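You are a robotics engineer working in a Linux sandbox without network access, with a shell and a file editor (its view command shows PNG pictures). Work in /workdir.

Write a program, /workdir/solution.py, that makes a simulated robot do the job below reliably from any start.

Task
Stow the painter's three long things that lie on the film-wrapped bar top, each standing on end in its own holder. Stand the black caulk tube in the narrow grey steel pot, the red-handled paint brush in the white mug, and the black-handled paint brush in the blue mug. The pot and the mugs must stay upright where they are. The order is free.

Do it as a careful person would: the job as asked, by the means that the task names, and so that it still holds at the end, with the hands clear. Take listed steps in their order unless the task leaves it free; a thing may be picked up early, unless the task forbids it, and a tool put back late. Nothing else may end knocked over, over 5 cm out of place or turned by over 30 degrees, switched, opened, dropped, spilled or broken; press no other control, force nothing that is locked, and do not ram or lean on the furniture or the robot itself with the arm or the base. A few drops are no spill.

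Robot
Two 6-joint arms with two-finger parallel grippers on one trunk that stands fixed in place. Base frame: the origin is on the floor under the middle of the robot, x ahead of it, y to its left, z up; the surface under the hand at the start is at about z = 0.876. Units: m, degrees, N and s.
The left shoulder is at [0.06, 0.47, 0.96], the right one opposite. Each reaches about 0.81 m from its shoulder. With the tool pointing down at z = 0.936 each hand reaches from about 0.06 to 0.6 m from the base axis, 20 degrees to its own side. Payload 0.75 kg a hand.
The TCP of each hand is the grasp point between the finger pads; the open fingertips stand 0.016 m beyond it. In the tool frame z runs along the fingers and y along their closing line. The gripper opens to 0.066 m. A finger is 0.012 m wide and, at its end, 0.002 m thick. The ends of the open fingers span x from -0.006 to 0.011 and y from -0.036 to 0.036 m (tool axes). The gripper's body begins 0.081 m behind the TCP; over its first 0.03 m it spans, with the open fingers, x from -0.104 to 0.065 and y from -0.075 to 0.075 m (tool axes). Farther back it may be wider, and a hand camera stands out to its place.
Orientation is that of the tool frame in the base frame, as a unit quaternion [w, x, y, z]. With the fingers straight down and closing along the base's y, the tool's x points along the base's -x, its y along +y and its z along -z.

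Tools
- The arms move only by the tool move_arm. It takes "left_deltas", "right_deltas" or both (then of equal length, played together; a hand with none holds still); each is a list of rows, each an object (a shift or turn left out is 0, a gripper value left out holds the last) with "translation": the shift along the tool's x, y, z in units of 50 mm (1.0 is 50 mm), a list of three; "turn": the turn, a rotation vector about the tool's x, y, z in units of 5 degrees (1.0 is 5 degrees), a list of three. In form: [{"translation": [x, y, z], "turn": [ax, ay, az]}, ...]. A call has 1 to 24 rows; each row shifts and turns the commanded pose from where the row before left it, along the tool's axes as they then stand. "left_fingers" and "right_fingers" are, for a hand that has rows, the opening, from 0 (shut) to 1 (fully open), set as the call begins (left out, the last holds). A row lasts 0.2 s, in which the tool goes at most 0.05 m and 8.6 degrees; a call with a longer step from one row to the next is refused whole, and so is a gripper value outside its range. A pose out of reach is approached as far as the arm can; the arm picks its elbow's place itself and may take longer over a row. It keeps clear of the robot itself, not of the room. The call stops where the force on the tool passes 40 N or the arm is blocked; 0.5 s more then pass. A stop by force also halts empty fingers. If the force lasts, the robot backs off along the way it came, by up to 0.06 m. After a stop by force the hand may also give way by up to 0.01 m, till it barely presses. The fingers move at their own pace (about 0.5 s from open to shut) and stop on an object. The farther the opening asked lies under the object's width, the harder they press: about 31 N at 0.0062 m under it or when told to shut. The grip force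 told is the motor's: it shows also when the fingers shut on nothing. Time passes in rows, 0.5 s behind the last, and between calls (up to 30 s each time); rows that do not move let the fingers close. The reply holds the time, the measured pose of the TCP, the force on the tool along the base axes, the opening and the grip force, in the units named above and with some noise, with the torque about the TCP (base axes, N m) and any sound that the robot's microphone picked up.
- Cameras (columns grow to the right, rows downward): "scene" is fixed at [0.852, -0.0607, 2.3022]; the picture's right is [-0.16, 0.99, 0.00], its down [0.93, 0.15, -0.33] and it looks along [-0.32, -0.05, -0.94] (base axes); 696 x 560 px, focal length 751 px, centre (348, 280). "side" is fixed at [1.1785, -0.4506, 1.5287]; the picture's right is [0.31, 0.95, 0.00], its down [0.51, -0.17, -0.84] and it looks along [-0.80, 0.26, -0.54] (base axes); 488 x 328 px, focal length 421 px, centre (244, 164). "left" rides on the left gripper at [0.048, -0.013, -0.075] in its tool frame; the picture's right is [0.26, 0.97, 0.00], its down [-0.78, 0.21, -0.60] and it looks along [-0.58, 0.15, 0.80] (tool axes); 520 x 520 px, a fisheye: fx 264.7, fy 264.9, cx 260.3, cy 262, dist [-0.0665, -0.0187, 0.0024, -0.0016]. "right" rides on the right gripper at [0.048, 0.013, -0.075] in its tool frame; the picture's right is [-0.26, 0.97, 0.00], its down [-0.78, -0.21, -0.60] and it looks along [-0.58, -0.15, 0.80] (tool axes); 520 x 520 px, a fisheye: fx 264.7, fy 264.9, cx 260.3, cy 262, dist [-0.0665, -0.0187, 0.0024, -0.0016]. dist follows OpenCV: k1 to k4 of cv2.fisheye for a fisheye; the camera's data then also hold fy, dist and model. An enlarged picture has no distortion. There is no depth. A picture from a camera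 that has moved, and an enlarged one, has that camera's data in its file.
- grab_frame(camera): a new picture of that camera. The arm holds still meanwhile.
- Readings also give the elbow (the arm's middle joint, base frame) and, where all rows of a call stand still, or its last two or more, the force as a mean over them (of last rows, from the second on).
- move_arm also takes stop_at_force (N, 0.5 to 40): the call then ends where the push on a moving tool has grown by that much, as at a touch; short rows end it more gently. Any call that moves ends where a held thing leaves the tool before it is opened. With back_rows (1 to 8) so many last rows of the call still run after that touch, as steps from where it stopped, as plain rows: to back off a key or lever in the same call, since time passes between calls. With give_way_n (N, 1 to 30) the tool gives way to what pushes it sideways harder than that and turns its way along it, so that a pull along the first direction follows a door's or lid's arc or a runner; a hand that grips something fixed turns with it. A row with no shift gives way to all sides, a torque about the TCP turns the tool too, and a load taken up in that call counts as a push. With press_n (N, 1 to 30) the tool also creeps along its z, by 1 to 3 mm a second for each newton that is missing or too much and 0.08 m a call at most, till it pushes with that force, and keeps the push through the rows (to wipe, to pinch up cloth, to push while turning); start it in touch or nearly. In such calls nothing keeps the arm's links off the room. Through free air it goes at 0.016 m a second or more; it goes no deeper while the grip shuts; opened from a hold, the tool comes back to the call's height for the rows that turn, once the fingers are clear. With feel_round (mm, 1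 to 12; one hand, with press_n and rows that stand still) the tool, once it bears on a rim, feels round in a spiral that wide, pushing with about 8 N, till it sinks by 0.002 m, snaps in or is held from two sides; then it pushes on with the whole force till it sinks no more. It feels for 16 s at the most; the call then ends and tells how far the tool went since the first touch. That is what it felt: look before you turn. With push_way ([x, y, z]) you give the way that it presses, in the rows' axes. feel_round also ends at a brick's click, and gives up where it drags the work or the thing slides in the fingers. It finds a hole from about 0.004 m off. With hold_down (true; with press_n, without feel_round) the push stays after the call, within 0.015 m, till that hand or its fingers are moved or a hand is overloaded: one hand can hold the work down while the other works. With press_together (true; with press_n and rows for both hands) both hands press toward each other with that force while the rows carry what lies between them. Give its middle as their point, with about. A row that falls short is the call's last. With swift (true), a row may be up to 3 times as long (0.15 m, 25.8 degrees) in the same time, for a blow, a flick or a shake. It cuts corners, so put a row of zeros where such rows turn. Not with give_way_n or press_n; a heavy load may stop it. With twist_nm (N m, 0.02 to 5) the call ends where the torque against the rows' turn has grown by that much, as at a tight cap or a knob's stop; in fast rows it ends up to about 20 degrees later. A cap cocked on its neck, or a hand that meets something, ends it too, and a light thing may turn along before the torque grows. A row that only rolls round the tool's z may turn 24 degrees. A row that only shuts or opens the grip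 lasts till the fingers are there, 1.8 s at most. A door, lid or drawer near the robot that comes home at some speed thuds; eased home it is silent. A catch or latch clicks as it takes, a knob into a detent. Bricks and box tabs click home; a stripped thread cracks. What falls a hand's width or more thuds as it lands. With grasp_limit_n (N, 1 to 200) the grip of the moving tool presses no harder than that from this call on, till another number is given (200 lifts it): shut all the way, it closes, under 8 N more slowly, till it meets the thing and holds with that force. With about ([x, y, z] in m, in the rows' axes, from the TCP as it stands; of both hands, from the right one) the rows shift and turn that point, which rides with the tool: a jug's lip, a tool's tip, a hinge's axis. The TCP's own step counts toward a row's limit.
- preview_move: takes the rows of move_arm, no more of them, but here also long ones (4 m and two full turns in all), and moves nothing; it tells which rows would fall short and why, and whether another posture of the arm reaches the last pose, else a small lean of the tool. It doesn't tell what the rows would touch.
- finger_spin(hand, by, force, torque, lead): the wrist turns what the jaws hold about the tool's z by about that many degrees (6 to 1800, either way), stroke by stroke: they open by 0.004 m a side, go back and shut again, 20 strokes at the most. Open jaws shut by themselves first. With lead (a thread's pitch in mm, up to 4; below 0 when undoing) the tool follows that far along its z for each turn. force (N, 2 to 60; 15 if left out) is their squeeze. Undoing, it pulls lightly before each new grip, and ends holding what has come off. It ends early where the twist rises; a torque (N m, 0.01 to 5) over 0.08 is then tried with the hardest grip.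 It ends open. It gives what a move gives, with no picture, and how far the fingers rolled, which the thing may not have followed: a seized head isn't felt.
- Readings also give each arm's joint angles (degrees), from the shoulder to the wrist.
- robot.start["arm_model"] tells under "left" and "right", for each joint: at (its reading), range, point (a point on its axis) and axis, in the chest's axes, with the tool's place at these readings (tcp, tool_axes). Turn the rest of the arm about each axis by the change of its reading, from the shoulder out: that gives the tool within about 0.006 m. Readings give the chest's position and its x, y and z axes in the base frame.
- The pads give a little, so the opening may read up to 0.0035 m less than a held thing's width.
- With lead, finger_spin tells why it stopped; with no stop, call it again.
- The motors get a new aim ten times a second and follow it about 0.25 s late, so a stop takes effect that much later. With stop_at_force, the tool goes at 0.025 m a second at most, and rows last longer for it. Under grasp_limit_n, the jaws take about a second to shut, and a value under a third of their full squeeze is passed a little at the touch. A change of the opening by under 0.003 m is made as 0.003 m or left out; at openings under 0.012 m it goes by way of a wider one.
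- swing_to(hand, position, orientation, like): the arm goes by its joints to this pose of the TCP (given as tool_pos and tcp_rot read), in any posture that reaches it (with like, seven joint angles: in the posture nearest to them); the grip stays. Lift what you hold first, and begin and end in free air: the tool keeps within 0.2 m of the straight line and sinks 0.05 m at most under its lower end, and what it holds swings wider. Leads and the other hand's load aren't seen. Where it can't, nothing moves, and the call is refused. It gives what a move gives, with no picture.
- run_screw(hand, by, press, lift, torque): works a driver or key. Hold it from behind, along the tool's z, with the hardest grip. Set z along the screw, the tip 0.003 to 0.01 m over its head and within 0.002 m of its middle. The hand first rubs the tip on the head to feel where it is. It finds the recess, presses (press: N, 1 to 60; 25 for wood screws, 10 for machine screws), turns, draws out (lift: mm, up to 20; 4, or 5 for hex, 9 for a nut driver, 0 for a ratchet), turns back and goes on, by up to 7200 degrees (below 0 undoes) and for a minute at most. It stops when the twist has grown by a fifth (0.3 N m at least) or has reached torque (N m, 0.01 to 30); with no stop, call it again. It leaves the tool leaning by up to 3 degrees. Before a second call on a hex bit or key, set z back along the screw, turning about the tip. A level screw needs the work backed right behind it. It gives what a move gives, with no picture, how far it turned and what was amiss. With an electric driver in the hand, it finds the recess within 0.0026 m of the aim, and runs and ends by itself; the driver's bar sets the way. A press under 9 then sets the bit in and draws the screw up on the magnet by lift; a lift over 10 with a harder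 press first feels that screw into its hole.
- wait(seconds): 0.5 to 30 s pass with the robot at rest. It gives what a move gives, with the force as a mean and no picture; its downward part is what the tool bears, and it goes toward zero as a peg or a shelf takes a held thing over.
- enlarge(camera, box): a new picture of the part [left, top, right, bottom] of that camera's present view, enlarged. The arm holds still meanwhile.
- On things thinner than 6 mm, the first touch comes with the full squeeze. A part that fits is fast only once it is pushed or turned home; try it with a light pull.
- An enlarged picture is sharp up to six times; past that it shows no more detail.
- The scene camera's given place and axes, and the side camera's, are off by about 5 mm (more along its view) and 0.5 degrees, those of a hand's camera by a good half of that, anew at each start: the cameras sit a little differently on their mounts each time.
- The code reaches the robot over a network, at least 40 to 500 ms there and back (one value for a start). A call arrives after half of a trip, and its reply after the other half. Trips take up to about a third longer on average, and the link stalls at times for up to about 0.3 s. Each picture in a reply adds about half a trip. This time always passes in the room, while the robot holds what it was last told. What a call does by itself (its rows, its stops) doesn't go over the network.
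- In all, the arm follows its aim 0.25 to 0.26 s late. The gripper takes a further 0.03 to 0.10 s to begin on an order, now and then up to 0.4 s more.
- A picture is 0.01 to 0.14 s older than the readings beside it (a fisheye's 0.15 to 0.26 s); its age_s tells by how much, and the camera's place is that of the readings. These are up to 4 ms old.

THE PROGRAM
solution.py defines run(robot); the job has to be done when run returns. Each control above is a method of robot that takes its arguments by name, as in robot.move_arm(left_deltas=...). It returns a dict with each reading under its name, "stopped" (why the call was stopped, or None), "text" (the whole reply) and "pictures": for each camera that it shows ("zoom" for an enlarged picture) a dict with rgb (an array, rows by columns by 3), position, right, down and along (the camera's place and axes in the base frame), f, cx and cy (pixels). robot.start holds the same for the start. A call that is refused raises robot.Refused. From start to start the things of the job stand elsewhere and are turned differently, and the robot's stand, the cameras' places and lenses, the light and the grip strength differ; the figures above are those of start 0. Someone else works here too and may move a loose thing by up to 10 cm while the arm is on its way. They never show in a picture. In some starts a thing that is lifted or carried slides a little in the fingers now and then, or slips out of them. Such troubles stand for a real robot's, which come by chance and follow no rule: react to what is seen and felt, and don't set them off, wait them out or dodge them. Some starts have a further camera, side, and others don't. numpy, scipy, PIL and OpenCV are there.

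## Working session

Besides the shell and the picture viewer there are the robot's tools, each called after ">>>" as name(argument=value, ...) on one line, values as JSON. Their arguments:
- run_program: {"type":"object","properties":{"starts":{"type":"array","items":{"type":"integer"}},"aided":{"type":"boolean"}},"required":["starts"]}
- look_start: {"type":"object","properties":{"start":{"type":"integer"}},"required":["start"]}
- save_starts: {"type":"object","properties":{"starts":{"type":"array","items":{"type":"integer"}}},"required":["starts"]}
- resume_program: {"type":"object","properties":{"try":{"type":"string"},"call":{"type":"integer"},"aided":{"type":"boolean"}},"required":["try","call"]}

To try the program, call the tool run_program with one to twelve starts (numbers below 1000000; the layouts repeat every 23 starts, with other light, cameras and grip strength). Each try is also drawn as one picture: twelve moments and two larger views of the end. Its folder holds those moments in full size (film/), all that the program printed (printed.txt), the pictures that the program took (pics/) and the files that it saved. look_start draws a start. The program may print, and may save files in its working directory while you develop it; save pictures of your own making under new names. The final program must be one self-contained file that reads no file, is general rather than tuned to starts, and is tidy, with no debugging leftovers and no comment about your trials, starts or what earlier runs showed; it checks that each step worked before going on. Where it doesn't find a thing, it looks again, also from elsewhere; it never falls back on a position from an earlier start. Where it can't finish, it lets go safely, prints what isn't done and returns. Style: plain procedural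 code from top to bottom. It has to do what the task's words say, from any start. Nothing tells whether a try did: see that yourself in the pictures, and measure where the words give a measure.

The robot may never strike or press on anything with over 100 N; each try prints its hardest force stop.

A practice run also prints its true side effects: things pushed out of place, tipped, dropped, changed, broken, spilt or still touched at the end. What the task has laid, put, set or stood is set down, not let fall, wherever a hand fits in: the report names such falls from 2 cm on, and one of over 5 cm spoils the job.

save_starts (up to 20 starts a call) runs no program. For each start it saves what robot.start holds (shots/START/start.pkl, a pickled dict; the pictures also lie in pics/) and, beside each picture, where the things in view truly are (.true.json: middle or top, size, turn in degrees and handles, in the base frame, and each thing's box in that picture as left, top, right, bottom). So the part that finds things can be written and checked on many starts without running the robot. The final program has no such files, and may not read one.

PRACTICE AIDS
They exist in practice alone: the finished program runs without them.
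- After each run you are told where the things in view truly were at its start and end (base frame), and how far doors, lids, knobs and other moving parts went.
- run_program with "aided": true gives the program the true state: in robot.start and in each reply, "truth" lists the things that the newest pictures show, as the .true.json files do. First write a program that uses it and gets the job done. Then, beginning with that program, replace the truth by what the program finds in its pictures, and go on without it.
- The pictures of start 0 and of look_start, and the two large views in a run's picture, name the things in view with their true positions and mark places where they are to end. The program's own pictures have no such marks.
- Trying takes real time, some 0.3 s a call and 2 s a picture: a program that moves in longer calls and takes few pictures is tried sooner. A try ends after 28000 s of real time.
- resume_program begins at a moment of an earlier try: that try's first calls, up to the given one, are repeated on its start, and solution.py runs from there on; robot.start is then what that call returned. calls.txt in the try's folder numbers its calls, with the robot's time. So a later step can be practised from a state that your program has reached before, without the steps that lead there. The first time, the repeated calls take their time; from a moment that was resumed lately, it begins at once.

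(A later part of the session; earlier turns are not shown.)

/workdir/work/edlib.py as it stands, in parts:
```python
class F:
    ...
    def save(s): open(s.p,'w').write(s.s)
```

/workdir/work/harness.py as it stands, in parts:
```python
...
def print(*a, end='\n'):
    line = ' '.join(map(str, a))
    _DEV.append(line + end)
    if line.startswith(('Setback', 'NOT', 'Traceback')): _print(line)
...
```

>>> run_program(starts=[224,225,226,227,228,229,230,231,232,233,240,245])

```text
start 224: the program ran to its end; ended at 284 s after 188 calls; force stops 0; side effects: none; picture: runs/039_start224/film.png
truly, at the start (base frame, m): latex caulk tube middle [0.49, -0.241, 0.903], turned 90.0 degrees; stick pot top [0.543, -0.335, 0.88], turned 0.0 degrees; sash brush middle [0.441, 0.15, 0.895], turned -180.0 degrees; mug top [0.49, 0.308, 0.883], turned 0.0 degrees; paint brush middle [0.439, 0.07, 0.895], turned -180.0 degrees; mug top [0.6, 0.06, 0.892], turned 0.0 degrees; mug middle [0.508, 0.308, 0.923], turned 0.0 degrees; mug middle [0.617, 0.06, 0.933], turned 0.0 degrees; stirrer pot middle [0.543, -0.335, 0.926], turned 0.0 degrees
truly, at the end (base frame, m): latex caulk tube middle [0.543, -0.335, 1.02], turned -47.0 degrees; stick pot top [0.544, -0.335, 0.88], turned 0.0 degrees; sash brush middle [0.517, 0.323, 0.983], turned 29.0 degrees; mug top [0.49, 0.307, 0.883], turned 0.0 degrees; paint brush middle [0.628, 0.056, 0.992], turned -9.0 degrees; mug top [0.6, 0.06, 0.892], turned 0.0 degrees; mug middle [0.508, 0.307, 0.923], turned 0.0 degrees
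Done: the caulk tube in the steel pot.
Done: the black-handled brush in the blue mug.
Done: the red-handled brush in the white mug.

start 225: the program ran to its end; ended at 326 s after 210 calls; force stops 0; side effects: none; picture: runs/039_start225/film.png
truly, at the start (base frame, m): latex caulk tube middle [0.49, -0.141, 0.903], turned 90.0 degrees; stick pot top [0.643, -0.295, 0.88], turned 134.0 degrees; sash brush middle [0.442, 0.25, 0.895], turned 180.0 degrees; paint brush middle [0.439, 0.17, 0.895], turned -180.0 degrees; mug top [0.6, 0.16, 0.892], turned 0.0 degrees; mug middle [0.508, 0.407, 0.923], turned 0.0 degrees; mug middle [0.617, 0.16, 0.933], turned 0.0 degrees
truly, at the end (base frame, m): latex caulk tube middle [0.642, -0.294, 1.02], turned -179.0 degrees; stick pot top [0.642, -0.295, 0.88], turned 134.0 degrees; sash brush middle [0.516, 0.425, 0.983], turned 34.0 degrees; mug top [0.49, 0.407, 0.883], turned 0.0 degrees; paint brush middle [0.628, 0.156, 0.992], turned -8.0 degrees; mug top [0.6, 0.16, 0.892], turned 0.0 degrees
Setback: the caulk tube is not where it was.
Setback: the caulk tube is not seen standing in the steel pot.
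Done: the caulk tube in the steel pot.
Done: the black-handled brush in the blue mug.
Done: the red-handled brush in the white mug.

start 226: the program ran to its end; ended at 327 s after 201 calls; force stops 0; side effects: none; picture: runs/039_start226/film.png
truly, at the start (base frame, m): latex caulk tube middle [0.49, -0.141, 0.903], turned 90.0 degrees; stick pot top [0.583, -0.356, 0.88], turned -96.0 degrees; sash brush middle [0.334, 0.37, 0.887], turned -41.0 degrees; paint brush middle [0.455, 0.129, 0.895], turned -81.0 degrees; mug top [0.6, 0.16, 0.892], turned 0.0 degrees; mug middle [0.508, 0.408, 0.923], turned 0.0 degrees; mug middle [0.617, 0.16, 0.933], turned 0.0 degrees
truly, at the end (base frame, m): latex caulk tube middle [0.585, -0.356, 1.02], turned -52.0 degrees; stick pot top [0.583, -0.356, 0.88], turned -95.0 degrees; sash brush middle [0.517, 0.423, 0.983], turned 31.0 degrees; mug top [0.49, 0.407, 0.883], turned 0.0 degrees; paint brush middle [0.628, 0.158, 0.992], turned -4.0 degrees; mug top [0.6, 0.16, 0.892], turned 0.0 degrees
Done: the caulk tube in the steel pot.
Done: the black-handled brush in the blue mug.
Done: the red-handled brush in the white mug.

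start 227: the program ran to its end; ended at 409 s after 245 calls; force stops 0; side effects: none; picture: runs/039_start227/film.png
truly, at the start (base frame, m): latex caulk tube middle [0.49, -0.241, 0.903], turned 90.0 degrees; stick pot top [0.572, -0.333, 0.88], turned -128.0 degrees; sash brush middle [0.472, 0.067, 0.895], turned 86.0 degrees; mug top [0.49, 0.307, 0.883], turned 0.0 degrees; paint brush middle [0.385, -0.031, 0.895], turned -100.0 degrees; mug top [0.6, 0.06, 0.892], turned 0.0 degrees; stirrer pot middle [0.572, -0.333, 0.926], turned -128.0 degrees; mug middle [0.508, 0.307, 0.923], turned 0.0 degrees; mug middle [0.617, 0.06, 0.933], turned 0.0 degrees
truly, at the end (base frame, m): latex caulk tube middle [0.586, -0.345, 1.02], turned -52.0 degrees; stick pot top [0.583, -0.345, 0.88], turned -130.0 degrees; sash brush middle [0.515, 0.326, 0.983], turned 37.0 degrees; mug top [0.49, 0.307, 0.883], turned 0.0 degrees; paint brush middle [0.582, 0.033, 0.991], turned -122.0 degrees; mug top [0.6, 0.06, 0.892], turned 0.0 degrees; mug middle [0.508, 0.307, 0.923], turned 0.0 degrees
Setback: the caulk tube did not go into the steel pot.
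Setback: the caulk tube moved in the fingers.
Setback: the red-handled brush is not where it was.
Done: the caulk tube in the steel pot.
Done: the black-handled brush in the blue mug.
Done: the red-handled brush in the white mug.

start 228: the program ran to its end; ended at 271 s after 205 calls; force stops 0; side effects: none; picture: runs/039_start228/film.png
truly, at the start (base frame, m): latex caulk tube middle [0.49, -0.141, 0.903], turned 90.0 degrees; stick pot top [0.59, -0.317, 0.88], turned 22.0 degrees; sash brush middle [0.441, 0.25, 0.895], turned -180.0 degrees; mug top [0.49, 0.408, 0.883], turned 0.0 degrees; paint brush middle [0.439, 0.17, 0.895], turned -180.0 degrees; mug middle [0.617, 0.16, 0.933], turned 0.0 degrees; mug middle [0.508, 0.408, 0.923], turned 0.0 degrees; stirrer pot middle [0.59, -0.317, 0.926], turned 22.0 degrees
truly, at the end (base frame, m): latex caulk tube middle [0.591, -0.317, 1.02], turned -50.0 degrees; stick pot top [0.59, -0.317, 0.88], turned 22.0 degrees; sash brush middle [0.515, 0.426, 0.983], turned 37.0 degrees; mug top [0.49, 0.407, 0.883], turned 0.0 degrees; paint brush middle [0.628, 0.162, 0.992], turned 3.0 degrees; mug top [0.6, 0.16, 0.892], turned 0.0 degrees; mug middle [0.508, 0.407, 0.923], turned 0.0 degrees
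Setback: the black-handled brush moved in the fingers.
Done: the caulk tube in the steel pot.
Done: the black-handled brush in the blue mug.
Done: the red-handled brush in the white mug.

start 229: the program ran to its end; ended at 283 s after 191 calls; force stops 0; side effects: none; picture: runs/039_start229/film.png
truly, at the start (base frame, m): latex caulk tube middle [0.49, -0.141, 0.903], turned 90.0 degrees; sash brush middle [0.442, 0.25, 0.895], turned 180.0 degrees; mug top [0.49, 0.407, 0.883], turned 0.0 degrees; paint brush middle [0.439, 0.17, 0.895], turned -180.0 degrees; mug top [0.6, 0.16, 0.892], turned 0.0 degrees; mug middle [0.508, 0.407, 0.923], turned 0.0 degrees; mug middle [0.617, 0.16, 0.933], turned 0.0 degrees; stirrer pot middle [0.464, -0.35, 0.926], turned -9.0 degrees
truly, at the end (base frame, m): latex caulk tube middle [0.466, -0.35, 1.02], turned -44.0 degrees; stick pot top [0.464, -0.35, 0.88], turned -9.0 degrees; sash brush middle [0.516, 0.425, 0.983], turned 34.0 degrees; mug top [0.49, 0.407, 0.883], turned 0.0 degrees; paint brush middle [0.628, 0.157, 0.992], turned -6.0 degrees; mug top [0.6, 0.16, 0.892], turned 0.0 degrees; stirrer pot middle [0.464, -0.35, 0.926], turned -9.0 degrees
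Done: the caulk tube in the steel pot.
Done: the black-handled brush in the blue mug.
Done: the red-handled brush in the white mug.

start 230: the program ran to its end; ended at 320 s after 188 calls; force stops 0; side effects: none; picture: runs/039_start230/film.png
truly, at the start (base frame, m): latex caulk tube middle [0.49, -0.341, 0.903], turned 90.0 degrees; stick pot top [0.508, -0.557, 0.88], turned 69.0 degrees; sash brush middle [0.441, 0.05, 0.895], turned 180.0 degrees; mug top [0.388, 0.3, 0.883], turned -117.0 degrees; paint brush middle [0.439, -0.03, 0.895], turned -180.0 degrees; mug top [0.6, -0.04, 0.892], turned 0.0 degrees; mug middle [0.38, 0.284, 0.923], turned -117.0 degrees; mug middle [0.617, -0.04, 0.933], turned 0.0 degrees
truly, at the end (base frame, m): latex caulk tube middle [0.506, -0.558, 1.02], turned -69.0 degrees; stick pot top [0.507, -0.557, 0.88], turned 69.0 degrees; sash brush middle [0.414, 0.317, 0.983], turned 32.0 degrees; mug top [0.388, 0.3, 0.883], turned -117.0 degrees; paint brush middle [0.626, -0.029, 0.992], turned 20.0 degrees; mug top [0.6, -0.04, 0.892], turned 0.0 degrees; mug middle [0.38, 0.284, 0.923], turned -117.0 degrees
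Done: the caulk tube in the steel pot.
Done: the black-handled brush in the blue mug.
Done: the red-handled brush in the white mug.

start 231: the program ran to its end; ended at 360 s after 265 calls; force stops 0; side effects: none; picture: runs/039_start231/film.png
truly, at the start (base frame, m): latex caulk tube middle [0.49, -0.241, 0.903], turned 90.0 degrees; stick pot top [0.63, -0.401, 0.88], turned -83.0 degrees; sash brush middle [0.442, 0.15, 0.895], turned 180.0 degrees; mug top [0.49, 0.307, 0.883], turned 0.0 degrees; paint brush middle [0.439, 0.07, 0.895], turned -180.0 degrees; mug top [0.6, 0.06, 0.892], turned 0.0 degrees; mug middle [0.508, 0.307, 0.923], turned 0.0 degrees; mug middle [0.617, 0.06, 0.933], turned 0.0 degrees
truly, at the end (base frame, m): latex caulk tube middle [0.63, -0.401, 1.02], turned 101.0 degrees; stick pot top [0.629, -0.4, 0.88], turned -83.0 degrees; sash brush middle [0.515, 0.327, 0.983], turned 38.0 degrees; mug top [0.49, 0.307, 0.883], turned 0.0 degrees; paint brush middle [0.627, 0.052, 0.992], turned -15.0 degrees; mug top [0.6, 0.06, 0.892], turned 0.0 degrees; mug middle [0.508, 0.307, 0.923], turned 0.0 degrees
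Setback: the caulk tube is not where it was.
Setback: the caulk tube did not go into the steel pot.
Setback: the caulk tube did not go into the steel pot.
Setback: the red-handled brush slipped out of the fingers.
Done: the caulk tube in the steel pot.
Done: the black-handled brush in the blue mug.
Done: the red-handled brush in the white mug.

start 232: the program ran to its end; ended at 306 s after 206 calls; force stops 0; side effects: none; picture: runs/039_start232/film.png
truly, at the start (base frame, m): latex caulk tube middle [0.49, -0.241, 0.903], turned 90.0 degrees; stick pot top [0.666, -0.391, 0.88], turned 124.0 degrees; sash brush middle [0.442, 0.15, 0.895], turned 180.0 degrees; mug top [0.49, 0.307, 0.883], turned 0.0 degrees; paint brush middle [0.439, 0.07, 0.895], turned -180.0 degrees; mug top [0.6, 0.06, 0.892], turned 0.0 degrees; mug middle [0.508, 0.307, 0.923], turned 0.0 degrees; mug middle [0.617, 0.06, 0.933], turned 0.0 degrees
truly, at the end (base frame, m): latex caulk tube middle [0.665, -0.391, 1.02], turned -28.0 degrees; stick pot top [0.666, -0.391, 0.88], turned 124.0 degrees; sash brush middle [0.515, 0.326, 0.983], turned 37.0 degrees; mug top [0.49, 0.307, 0.883], turned 0.0 degrees; paint brush middle [0.626, 0.049, 0.992], turned -23.0 degrees; mug top [0.6, 0.06, 0.892], turned 0.0 degrees; mug middle [0.508, 0.307, 0.923], turned 0.0 degrees
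Done: the caulk tube in the steel pot.
Done: the black-handled brush in the blue mug.
Done: the red-handled brush in the white mug.

start 233: the program ran to its end; ended at 343 s after 205 calls; force stops 0; side effects: none; picture: runs/039_start233/film.png
truly, at the start (base frame, m): latex caulk tube middle [0.49, -0.241, 0.903], turned 90.0 degrees; stick pot top [0.479, -0.451, 0.88], turned -73.0 degrees; sash brush middle [0.442, 0.15, 0.895], turned 180.0 degrees; paint brush middle [0.439, 0.07, 0.895], turned -180.0 degrees; mug top [0.6, 0.06, 0.892], turned 0.0 degrees; mug middle [0.508, 0.307, 0.923], turned 0.0 degrees; mug middle [0.617, 0.06, 0.933], turned 0.0 degrees; stirrer pot middle [0.479, -0.451, 0.926], turned -73.0 degrees
truly, at the end (base frame, m): latex caulk tube middle [0.48, -0.452, 1.02], turned -62.0 degrees; stick pot top [0.479, -0.451, 0.88], turned -73.0 degrees; sash brush middle [0.517, 0.323, 0.983], turned 26.0 degrees; mug top [0.49, 0.307, 0.883], turned 0.0 degrees; paint brush middle [0.627, 0.051, 0.992], turned -18.0 degrees; mug top [0.6, 0.06, 0.892], turned 0.0 degrees; mug middle [0.508, 0.307, 0.923], turned 0.0 degrees
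Done: the caulk tube in the steel pot.
Done: the black-handled brush in the blue mug.
Done: the red-handled brush in the white mug.

start 240: the program ran to its end; ended at 395 s after 238 calls; force stops 0; side effects: none; picture: runs/039_start240/film.png
truly, at the start (base frame, m): latex caulk tube middle [0.49, -0.141, 0.903], turned 90.0 degrees; stick pot top [0.648, -0.337, 0.88], turned -10.0 degrees; sash brush middle [0.442, 0.25, 0.895], turned 180.0 degrees; mug top [0.49, 0.407, 0.883], turned 0.0 degrees; paint brush middle [0.41, 0.099, 0.895], turned -77.0 degrees; mug top [0.6, 0.16, 0.892], turned 0.0 degrees; mug middle [0.508, 0.407, 0.923], turned 0.0 degrees; mug middle [0.617, 0.16, 0.933], turned 0.0 degrees
truly, at the end (base frame, m): latex caulk tube middle [0.649, -0.339, 1.02], turned -168.0 degrees; stick pot top [0.648, -0.337, 0.88], turned -10.0 degrees; sash brush middle [0.516, 0.425, 0.983], turned 36.0 degrees; mug top [0.49, 0.407, 0.883], turned 0.0 degrees; paint brush middle [0.628, 0.162, 0.992], turned 6.0 degrees; mug top [0.6, 0.16, 0.892], turned 0.0 degrees
Setback: the caulk tube slipped out of the fingers.
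Setback: the red-handled brush slipped out of the fingers.
Setback: the red-handled brush moved in the fingers.
Done: the caulk tube in the steel pot.
Done: the black-handled brush in the blue mug.
Done: the red-handled brush in the white mug.

start 245: the program ran to its end; ended at 366 s after 264 calls; force stops 0; side effects: none; picture: runs/039_start245/film.png
truly, at the start (base frame, m): latex caulk tube middle [0.49, -0.241, 0.903], turned 90.0 degrees; stick pot top [0.603, -0.453, 0.88], turned 46.0 degrees; sash brush middle [0.442, 0.15, 0.895], turned 180.0 degrees; mug top [0.49, 0.307, 0.883], turned 0.0 degrees; paint brush middle [0.439, 0.07, 0.895], turned -180.0 degrees; mug top [0.6, 0.06, 0.892], turned 0.0 degrees; mug middle [0.508, 0.307, 0.923], turned 0.0 degrees; mug middle [0.617, 0.06, 0.933], turned 0.0 degrees; stirrer pot middle [0.603, -0.453, 0.926], turned 46.0 degrees
truly, at the end (base frame, m): latex caulk tube middle [0.602, -0.456, 1.02], turned 74.0 degrees; stick pot top [0.602, -0.455, 0.88], turned 50.0 degrees; sash brush middle [0.517, 0.324, 0.983], turned 33.0 degrees; mug top [0.49, 0.307, 0.883], turned 0.0 degrees; paint brush middle [0.627, 0.05, 0.992], turned -19.0 degrees; mug top [0.6, 0.06, 0.892], turned 0.0 degrees; mug middle [0.508, 0.307, 0.923], turned 0.0 degrees
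Setback: the caulk tube is not where it was.
Setback: the caulk tube did not go into the steel pot.
Setback: something on the bar was moved.
Setback: something on the bar was moved.
Setback: the red-handled brush moved in the fingers.
Done: the caulk tube in the steel pot.
Done: the black-handled brush in the blue mug.
Done: the red-handled brush in the white mug.
```

```bash
cd /workdir; ls runs/039_start227 runs/039_start227/film; python3 -c "
from PIL import Image
im=Image.open('runs/039_start227/film.png'); print(im.size)"
```

```text
runs/039_start227:
calls.txt
film
film.png
pics
printed.txt
solution.py

runs/039_start227/film:
00_0s.png
01_22s.png
02_55s.png
03_78s.png
04_106s.png
05_136s.png
06_181s.png
07_215s.png
08_290s.png
09_325s.png
10_397s.png
11_409s.png
(1280, 1000)
```

View /workdir/runs/039_start227/film.png

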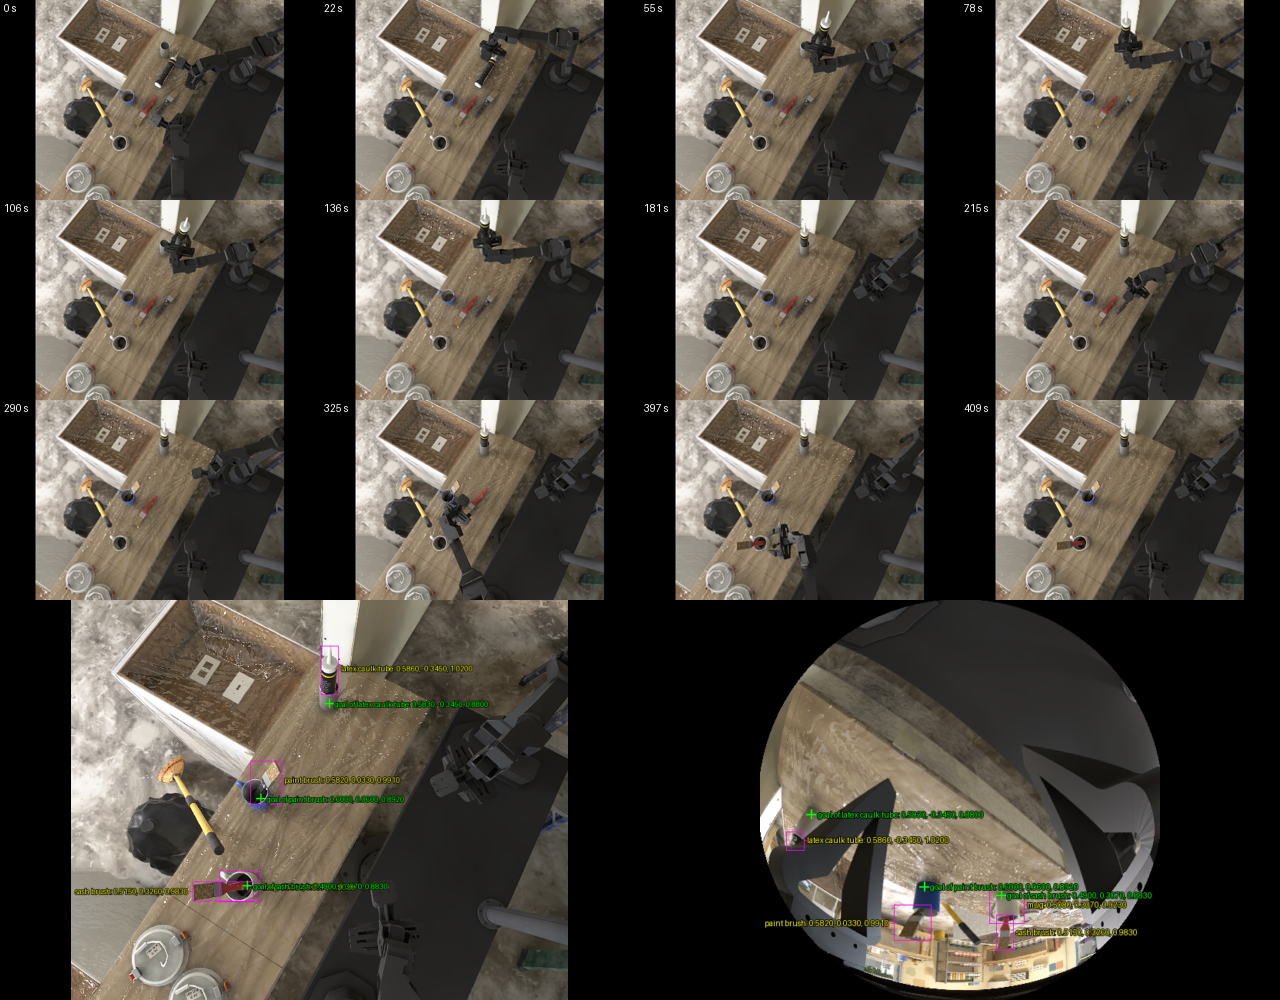

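```bash
cd /workdir; python3 -c "
from PIL import Image, ImageDraw
import glob
ds=sorted(glob.glob('runs/039_start*'))
W=Image.new('RGB',(4*480,3*386))
for i,d in enumerate(ds):
    f=sorted(glob.glob(d+'/film/*.png'))[-1]
    im=Image.open(f).convert('RGB').resize((480,386),Image.LANCZOS)
    ImageDraw.Draw(im).text((5,5),d[-3:],fill='yellow')
    W.paste(im,((i%4)*480,(i//4)*386))
W.save('work/ends039.png')"
```

```text
(no output)
```

View /workdir/work/ends039.png

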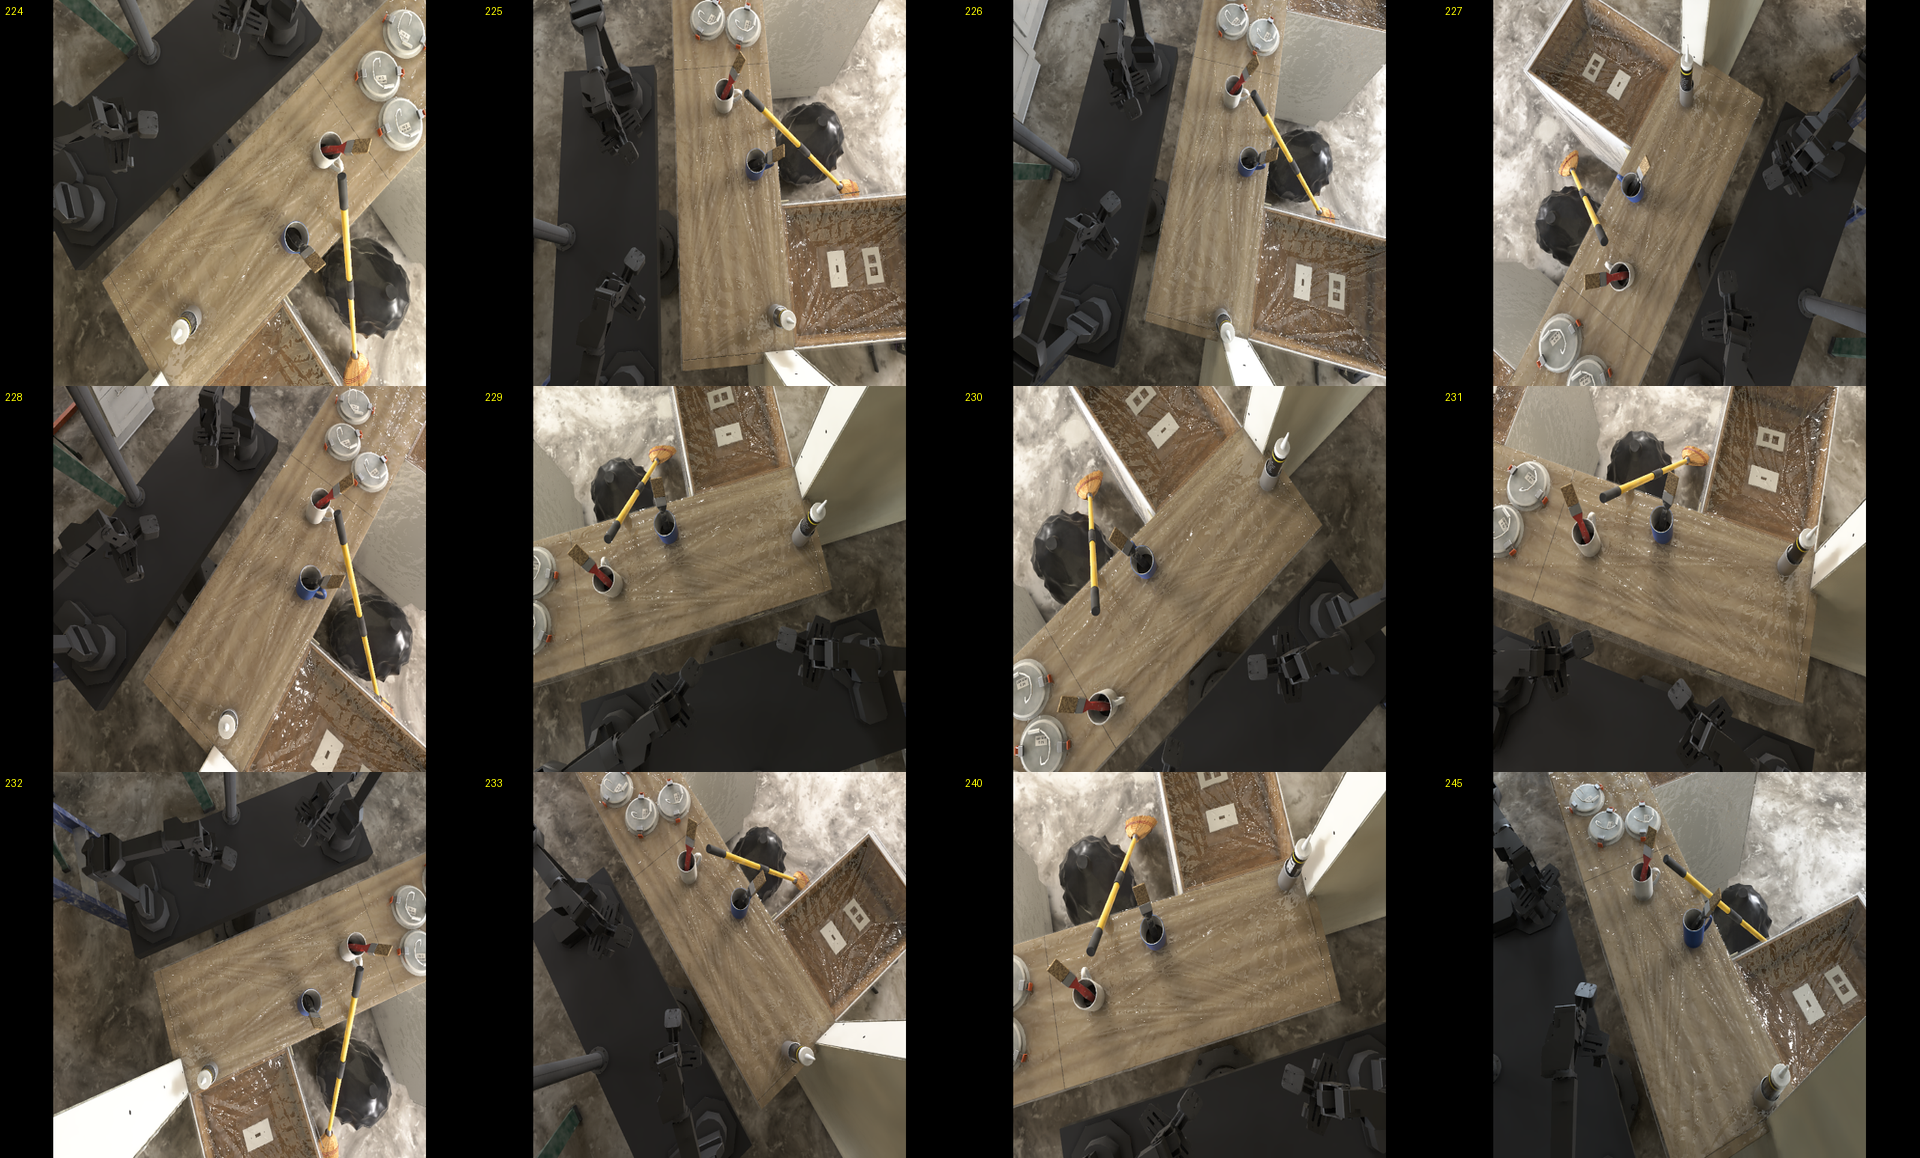

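```bash
cd /workdir; for d in runs/039_start*; do echo -n "$d: "; ls $d/pics | grep -E "^000_.*png" | tr '\n' ' '; echo; done; cmp solution.py work/main.py && echo same
```

```text
runs/039_start224: 000_left.png 000_right.png 000_scene.png 000_side.png 
runs/039_start225: 000_left.png 000_right.png 000_scene.png 000_side.png 
runs/039_start226: 000_left.png 000_right.png 000_scene.png 000_side.png 
runs/039_start227: 000_left.png 000_right.png 000_scene.png 000_side.png 
runs/039_start228: 000_left.png 000_right.png 000_scene.png 000_side.png 
runs/039_start229: 000_left.png 000_right.png 000_scene.png 000_side.png 
runs/039_start230: 000_left.png 000_right.png 000_scene.png 000_side.png 
runs/039_start231: 000_left.png 000_right.png 000_scene.png 000_side.png 
runs/039_start232: 000_left.png 000_right.png 000_scene.png 000_side.png 
runs/039_start233: 000_left.png 000_right.png 000_scene.png 000_side.png 
runs/039_start240: 000_left.png 000_right.png 000_scene.png 000_side.png 
runs/039_start245: 000_left.png 000_right.png 000_scene.png 000_side.png 
same
```

>>> run_program(starts=[234,235,236,237,238,239,241,242,243,244,246,263])

```text
start 234: the program ran to its end; ended at 276 s after 199 calls; force stops 0; side effects: none; picture: runs/040_start234/film.png
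truly, at the start (base frame, m): latex caulk tube middle [0.49, -0.141, 0.903], turned 90.0 degrees; stick pot top [0.543, -0.235, 0.88], turned 0.0 degrees; sash brush middle [0.442, 0.25, 0.895], turned 180.0 degrees; paint brush middle [0.439, 0.17, 0.895], turned -180.0 degrees; mug top [0.6, 0.16, 0.892], turned 0.0 degrees; mug middle [0.508, 0.407, 0.923], turned 0.0 degrees; mug middle [0.617, 0.16, 0.933], turned 0.0 degrees; stirrer pot middle [0.543, -0.235, 0.926], turned 0.0 degrees
truly, at the end (base frame, m): latex caulk tube middle [0.543, -0.235, 1.02], turned -37.0 degrees; stick pot top [0.543, -0.235, 0.88], turned 0.0 degrees; sash brush middle [0.514, 0.428, 0.983], turned 42.0 degrees; mug top [0.49, 0.407, 0.883], turned 0.0 degrees; paint brush middle [0.628, 0.16, 0.992], turned 1.0 degrees; mug top [0.6, 0.16, 0.892], turned 0.0 degrees; mug middle [0.508, 0.407, 0.923], turned 0.0 degrees
Done: the caulk tube in the steel pot.
Done: the black-handled brush in the blue mug.
Done: the red-handled brush in the white mug.

start 235: the program ran to its end; ended at 311 s after 192 calls; force stops 0; side effects: none; picture: runs/040_start235/film.png
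truly, at the start (base frame, m): latex caulk tube middle [0.49, -0.341, 0.903], turned 90.0 degrees; stick pot top [0.543, -0.435, 0.88], turned 0.0 degrees; sash brush middle [0.441, 0.05, 0.895], turned 180.0 degrees; mug top [0.49, 0.207, 0.883], turned 0.0 degrees; paint brush middle [0.439, -0.03, 0.895], turned -180.0 degrees; mug top [0.6, -0.04, 0.892], turned 0.0 degrees; mug middle [0.508, 0.207, 0.923], turned 0.0 degrees; mug middle [0.617, -0.04, 0.933], turned 0.0 degrees; stirrer pot middle [0.543, -0.435, 0.926], turned 0.0 degrees
truly, at the end (base frame, m): latex caulk tube middle [0.545, -0.435, 1.02], turned -58.0 degrees; stick pot top [0.543, -0.435, 0.88], turned 0.0 degrees; sash brush middle [0.518, 0.222, 0.983], turned 28.0 degrees; mug top [0.49, 0.207, 0.883], turned 0.0 degrees; paint brush middle [0.613, -0.013, 0.992], turned 63.0 degrees; mug top [0.6, -0.04, 0.892], turned 0.0 degrees; mug middle [0.508, 0.207, 0.923], turned 0.0 degrees
Done: the caulk tube in the steel pot.
Done: the black-handled brush in the blue mug.
Done: the red-handled brush in the white mug.

start 236: the program ran to its end; ended at 264 s after 190 calls; force stops 0; side effects: none; picture: runs/040_start236/film.png
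truly, at the start (base frame, m): latex caulk tube middle [0.49, -0.141, 0.903], turned 90.0 degrees; stick pot top [0.638, -0.283, 0.88], turned -113.0 degrees; sash brush middle [0.442, 0.25, 0.895], turned 180.0 degrees; mug top [0.49, 0.407, 0.883], turned 0.0 degrees; paint brush middle [0.439, 0.17, 0.895], turned -180.0 degrees; mug top [0.6, 0.16, 0.892], turned 0.0 degrees; mug middle [0.508, 0.407, 0.923], turned 0.0 degrees; mug middle [0.617, 0.16, 0.933], turned 0.0 degrees
truly, at the end (base frame, m): latex caulk tube middle [0.638, -0.285, 1.02], turned -33.0 degrees; stick pot top [0.638, -0.283, 0.88], turned -113.0 degrees; sash brush middle [0.514, 0.428, 0.983], turned 41.0 degrees; mug top [0.49, 0.407, 0.883], turned 0.0 degrees; paint brush middle [0.628, 0.156, 0.992], turned -9.0 degrees; mug top [0.6, 0.16, 0.892], turned 0.0 degrees
Done: the caulk tube in the steel pot.
Done: the black-handled brush in the blue mug.
Done: the red-handled brush in the white mug.

start 237: the program ran to its end; ended at 332 s after 214 calls; force stops 0; side effects: none; picture: runs/040_start237/film.png
truly, at the start (base frame, m): latex caulk tube middle [0.49, -0.141, 0.903], turned 90.0 degrees; sash brush middle [0.473, 0.194, 0.894], turned -91.0 degrees; paint brush middle [0.411, 0.078, 0.895], turned -87.0 degrees; mug top [0.6, 0.16, 0.892], turned 0.0 degrees; mug middle [0.617, 0.16, 0.933], turned 0.0 degrees; mug middle [0.508, 0.408, 0.923], turned 0.0 degrees
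truly, at the end (base frame, m): latex caulk tube middle [0.656, -0.307, 1.02], turned 98.0 degrees; stick pot top [0.657, -0.307, 0.88], turned -13.0 degrees; sash brush middle [0.516, 0.425, 0.983], turned 35.0 degrees; mug top [0.49, 0.407, 0.883], turned 0.0 degrees; paint brush middle [0.628, 0.164, 0.992], turned 8.0 degrees; mug top [0.6, 0.16, 0.892], turned 0.0 degrees; mug middle [0.508, 0.407, 0.923], turned 0.0 degrees
Setback: the caulk tube is not where it was.
Done: the caulk tube in the steel pot.
Done: the black-handled brush in the blue mug.
Done: the red-handled brush in the white mug.

start 238: the program ran to its end; ended at 287 s after 197 calls; force stops 0; side effects: none; picture: runs/040_start238/film.png
truly, at the start (base frame, m): latex caulk tube middle [0.49, -0.141, 0.903], turned 90.0 degrees; stick pot top [0.578, -0.302, 0.88], turned 161.0 degrees; sash brush middle [0.442, 0.25, 0.895], turned 180.0 degrees; paint brush middle [0.439, 0.17, 0.895], turned -180.0 degrees; mug middle [0.508, 0.407, 0.923], turned 0.0 degrees; mug middle [0.617, 0.16, 0.933], turned 0.0 degrees; stirrer pot middle [0.578, -0.302, 0.926], turned 161.0 degrees
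truly, at the end (base frame, m): latex caulk tube middle [0.581, -0.302, 1.02], turned -52.0 degrees; stick pot top [0.579, -0.302, 0.88], turned 161.0 degrees; sash brush middle [0.514, 0.428, 0.983], turned 41.0 degrees; mug top [0.49, 0.407, 0.883], turned 0.0 degrees; paint brush middle [0.628, 0.162, 0.992], turned 4.0 degrees; mug top [0.6, 0.16, 0.892], turned 0.0 degrees
Setback: the black-handled brush is not where it was.
Done: the caulk tube in the steel pot.
Done: the black-handled brush in the blue mug.
Done: the red-handled brush in the white mug.

start 239: the program ran to its end; ended at 319 s after 207 calls; force stops 3, the hardest at 40 N; side effects: none; picture: runs/040_start239/film.png
truly, at the start (base frame, m): latex caulk tube middle [0.59, -0.191, 0.903], turned 90.0 degrees; stick pot top [0.606, -0.4, 0.88], turned 100.0 degrees; sash brush middle [0.542, 0.199, 0.895], turned 180.0 degrees; mug top [0.478, 0.395, 0.883], turned 128.0 degrees; paint brush middle [0.513, 0.025, 0.895], turned 95.0 degrees; mug top [0.7, 0.11, 0.892], turned 0.0 degrees; mug middle [0.467, 0.409, 0.923], turned 128.0 degrees; stirrer pot middle [0.606, -0.4, 0.926], turned 100.0 degrees
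truly, at the end (base frame, m): latex caulk tube middle [0.607, -0.402, 1.02], turned -52.0 degrees; stick pot top [0.606, -0.4, 0.88], turned 100.0 degrees; sash brush middle [0.5, 0.417, 0.983], turned 48.0 degrees; mug top [0.478, 0.395, 0.883], turned 128.0 degrees; paint brush middle [0.666, 0.114, 0.991], turned 174.0 degrees; mug top [0.7, 0.11, 0.892], turned 0.0 degrees; mug middle [0.467, 0.409, 0.923], turned 128.0 degrees
Setback: the caulk tube moved in the fingers.
Done: the caulk tube in the steel pot.
Done: the black-handled brush in the blue mug.
Done: the red-handled brush in the white mug.

start 241: the program ran to its end; ended at 361 s after 224 calls; force stops 0; side effects: none; picture: runs/040_start241/film.png
truly, at the start (base frame, m): latex caulk tube middle [0.49, -0.191, 0.903], turned 90.0 degrees; stick pot top [0.543, -0.285, 0.88], turned 0.0 degrees; sash brush middle [0.442, 0.2, 0.895], turned 180.0 degrees; paint brush middle [0.439, 0.12, 0.895], turned -180.0 degrees; mug top [0.6, 0.11, 0.892], turned 0.0 degrees; stirrer pot middle [0.543, -0.285, 0.926], turned 0.0 degrees; mug middle [0.617, 0.11, 0.933], turned 0.0 degrees; mug middle [0.508, 0.357, 0.923], turned 0.0 degrees
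truly, at the end (base frame, m): latex caulk tube middle [0.544, -0.285, 1.02], turned -43.0 degrees; stick pot top [0.543, -0.285, 0.88], turned 0.0 degrees; sash brush middle [0.517, 0.373, 0.983], turned 32.0 degrees; mug top [0.49, 0.357, 0.883], turned 0.0 degrees; paint brush middle [0.625, 0.098, 0.992], turned -24.0 degrees; mug top [0.599, 0.11, 0.892], turned 0.0 degrees; mug middle [0.508, 0.357, 0.923], turned 0.0 degrees; stirrer pot middle [0.543, -0.285, 0.926], turned 0.0 degrees
Setback: the red-handled brush is not where it was.
Setback: the red-handled brush is not where it was.
Done: the caulk tube in the steel pot.
Done: the black-handled brush in the blue mug.
Done: the red-handled brush in the white mug.

start 242: the program ran to its end; ended at 447 s after 292 calls; force stops 0; side effects: none; picture: runs/040_start242/film.png
truly, at the start (base frame, m): latex caulk tube middle [0.49, -0.241, 0.903], turned 90.0 degrees; stick pot top [0.543, -0.335, 0.88], turned 0.0 degrees; sash brush middle [0.441, 0.15, 0.895], turned -180.0 degrees; mug top [0.49, 0.308, 0.883], turned 0.0 degrees; paint brush middle [0.439, 0.07, 0.895], turned -180.0 degrees; mug top [0.6, 0.06, 0.892], turned 0.0 degrees; mug middle [0.508, 0.308, 0.923], turned 0.0 degrees; mug middle [0.617, 0.06, 0.933], turned 0.0 degrees
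truly, at the end (base frame, m): latex caulk tube middle [0.545, -0.335, 1.02], turned -49.0 degrees; stick pot top [0.543, -0.335, 0.88], turned 0.0 degrees; sash brush middle [0.517, 0.324, 0.983], turned 32.0 degrees; mug top [0.49, 0.307, 0.883], turned 0.0 degrees; paint brush middle [0.627, 0.051, 0.992], turned -18.0 degrees; mug top [0.6, 0.06, 0.892], turned 0.0 degrees; mug middle [0.508, 0.307, 0.923], turned 0.0 degrees
Setback: the black-handled brush slipped out of the fingers.
Setback: the black-handled brush slipped out of the fingers.
Setback: neither hand can get at the red-handled brush.
Setback: neither hand can get at the red-handled brush.
Setback: the black-handled brush is not where it was.
Done: the caulk tube in the steel pot.
Done: the black-handled brush in the blue mug.
Done: the red-handled brush in the white mug.

start 243: the program ran to its end; ended at 451 s after 290 calls; force stops 0; side effects: none; picture: runs/040_start243/film.png
truly, at the start (base frame, m): latex caulk tube middle [0.49, -0.241, 0.903], turned 90.0 degrees; stick pot top [0.543, -0.335, 0.88], turned 0.0 degrees; sash brush middle [0.442, 0.15, 0.895], turned 180.0 degrees; mug top [0.49, 0.307, 0.883], turned 0.0 degrees; paint brush middle [0.439, 0.07, 0.895], turned -180.0 degrees; mug top [0.6, 0.06, 0.892], turned 0.0 degrees; mug middle [0.508, 0.307, 0.923], turned 0.0 degrees; mug middle [0.617, 0.06, 0.933], turned 0.0 degrees; stirrer pot middle [0.543, -0.335, 0.926], turned 0.0 degrees
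truly, at the end (base frame, m): latex caulk tube middle [0.548, -0.341, 1.02], turned -150.0 degrees; stick pot top [0.548, -0.339, 0.88], turned -3.0 degrees; sash brush middle [0.517, 0.324, 0.983], turned 34.0 degrees; mug top [0.49, 0.307, 0.883], turned 0.0 degrees; paint brush middle [0.623, 0.043, 0.992], turned -36.0 degrees; mug top [0.6, 0.06, 0.892], turned 0.0 degrees; mug middle [0.508, 0.307, 0.923], turned 0.0 degrees
Setback: the caulk tube slipped out of the fingers.
Setback: the caulk tube moved in the fingers.
Setback: the black-handled brush moved in the fingers.
Setback: the red-handled brush slipped out of the fingers.
Setback: the red-handled brush slipped out of the fingers.
Setback: the red-handled brush slipped out of the fingers.
Setback: the red-handled brush moved in the fingers.
Done: the caulk tube in the steel pot.
Done: the black-handled brush in the blue mug.
Done: the red-handled brush in the white mug.

start 244: the program ran to its end; ended at 327 s after 210 calls; force stops 0; side effects: none; picture: runs/040_start244/film.png
truly, at the start (base frame, m): latex caulk tube middle [0.49, -0.191, 0.903], turned 90.0 degrees; stick pot top [0.543, -0.285, 0.88], turned 0.0 degrees; sash brush middle [0.442, 0.2, 0.895], turned 180.0 degrees; mug top [0.49, 0.357, 0.883], turned 0.0 degrees; paint brush middle [0.439, 0.12, 0.895], turned -180.0 degrees; mug top [0.6, 0.11, 0.892], turned 0.0 degrees; mug middle [0.508, 0.357, 0.923], turned 0.0 degrees; mug middle [0.617, 0.11, 0.933], turned 0.0 degrees
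truly, at the end (base frame, m): latex caulk tube middle [0.543, -0.286, 1.02], turned -49.0 degrees; stick pot top [0.543, -0.286, 0.88], turned 1.0 degrees; sash brush middle [0.515, 0.376, 0.983], turned 37.0 degrees; mug top [0.49, 0.357, 0.883], turned 0.0 degrees; paint brush middle [0.628, 0.108, 0.992], turned -6.0 degrees; mug top [0.6, 0.11, 0.892], turned 0.0 degrees; mug middle [0.508, 0.357, 0.923], turned 0.0 degrees
Done: the caulk tube in the steel pot.
Done: the black-handled brush in the blue mug.
Done: the red-handled brush in the white mug.

start 246: the program ran to its end; ended at 307 s after 209 calls; force stops 0; side effects: none; picture: runs/040_start246/film.png
truly, at the start (base frame, m): latex caulk tube middle [0.54, -0.241, 0.903], turned 90.0 degrees; stick pot top [0.622, -0.392, 0.88], turned 92.0 degrees; sash brush middle [0.377, 0.275, 0.886], turned -48.0 degrees; mug top [0.54, 0.308, 0.883], turned 0.0 degrees; paint brush middle [0.489, 0.07, 0.895], turned -180.0 degrees; mug top [0.65, 0.06, 0.892], turned 0.0 degrees; mug middle [0.558, 0.308, 0.923], turned 0.0 degrees; mug middle [0.667, 0.06, 0.933], turned 0.0 degrees
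truly, at the end (base frame, m): latex caulk tube middle [0.624, -0.393, 1.02], turned -53.0 degrees; stick pot top [0.622, -0.392, 0.88], turned 92.0 degrees; sash brush middle [0.567, 0.323, 0.983], turned 30.0 degrees; mug top [0.54, 0.307, 0.883], turned 0.0 degrees; paint brush middle [0.616, 0.065, 0.991], turned 172.0 degrees; mug top [0.65, 0.06, 0.892], turned 0.0 degrees
Done: the caulk tube in the steel pot.
Done: the black-handled brush in the blue mug.
Done: the red-handled brush in the white mug.

start 263: the program ran to its end; ended at 307 s after 208 calls; force stops 0; side effects: none; picture: runs/040_start263/film.png
truly, at the start (base frame, m): latex caulk tube middle [0.49, -0.141, 0.903], turned 90.0 degrees; stick pot top [0.648, -0.337, 0.88], turned -10.0 degrees; sash brush middle [0.442, 0.25, 0.895], turned 180.0 degrees; paint brush middle [0.41, 0.099, 0.895], turned -77.0 degrees; mug top [0.6, 0.16, 0.892], turned 0.0 degrees; mug middle [0.508, 0.407, 0.923], turned 0.0 degrees; mug middle [0.617, 0.16, 0.933], turned 0.0 degrees
truly, at the end (base frame, m): latex caulk tube middle [0.648, -0.339, 1.02], turned -41.0 degrees; stick pot top [0.648, -0.337, 0.88], turned -10.0 degrees; sash brush middle [0.513, 0.429, 0.983], turned 44.0 degrees; mug top [0.49, 0.407, 0.883], turned -1.0 degrees; paint brush middle [0.628, 0.166, 0.992], turned 12.0 degrees; mug top [0.6, 0.16, 0.892], turned 0.0 degrees
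Setback: the black-handled brush is not where it was.
Done: the caulk tube in the steel pot.
Done: the black-handled brush in the blue mug.
Done: the red-handled brush in the white mug.
```

```bash
cd /workdir; python3 -c "
from PIL import Image, ImageDraw
import glob
ds=sorted(glob.glob('runs/040_start*'))
W=Image.new('RGB',(4*480,3*386))
for i,d in enumerate(ds):
    f=sorted(glob.glob(d+'/film/*.png'))[-1]
    im=Image.open(f).convert('RGB').resize((480,386),Image.LANCZOS)
    ImageDraw.Draw(im).text((5,5),d[-3:],fill='yellow')
    W.paste(im,((i%4)*480,(i//4)*386))
W.save('work/ends040.png')"
for d in runs/0*_start*; do [ -f $d/pics/000_scene.png ] && [ ! -f $d/pics/000_side.png ] && echo "no side: $d"; done; head -5 runs/040_start239/calls.txt | cut -c1-200; grep -n -i -E "stop|force" runs/040_start239/calls.txt | cut -c1-220 | head; grep -h slipped runs/039_*/printed.txt runs/040_*/printed.txt | sort | uniq -c; grep -l slipped runs/039_*/printed.txt runs/040_*/printed.txt; grep -h "did not go" runs/039_*/printed.txt runs/040_*/printed.txt | wc -l; grep -l "did not go" runs/039_*/printed.txt runs/040_*/printed.txt
```

```text
1 3.5 s move_arm
2 9.4 s move_arm
3 9.6 s grab_frame
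4 23.3 s move_arm
5 23.5 s grab_frame
      2 Setback: the black-handled brush slipped out of the fingers.
      2 Setback: the caulk tube slipped out of the fingers.
      5 Setback: the red-handled brush slipped out of the fingers.
runs/039_start231/printed.txt
runs/039_start240/printed.txt
runs/040_start242/printed.txt
runs/040_start243/printed.txt
4
runs/039_start227/printed.txt
runs/039_start231/printed.txt
runs/039_start245/printed.txt
```

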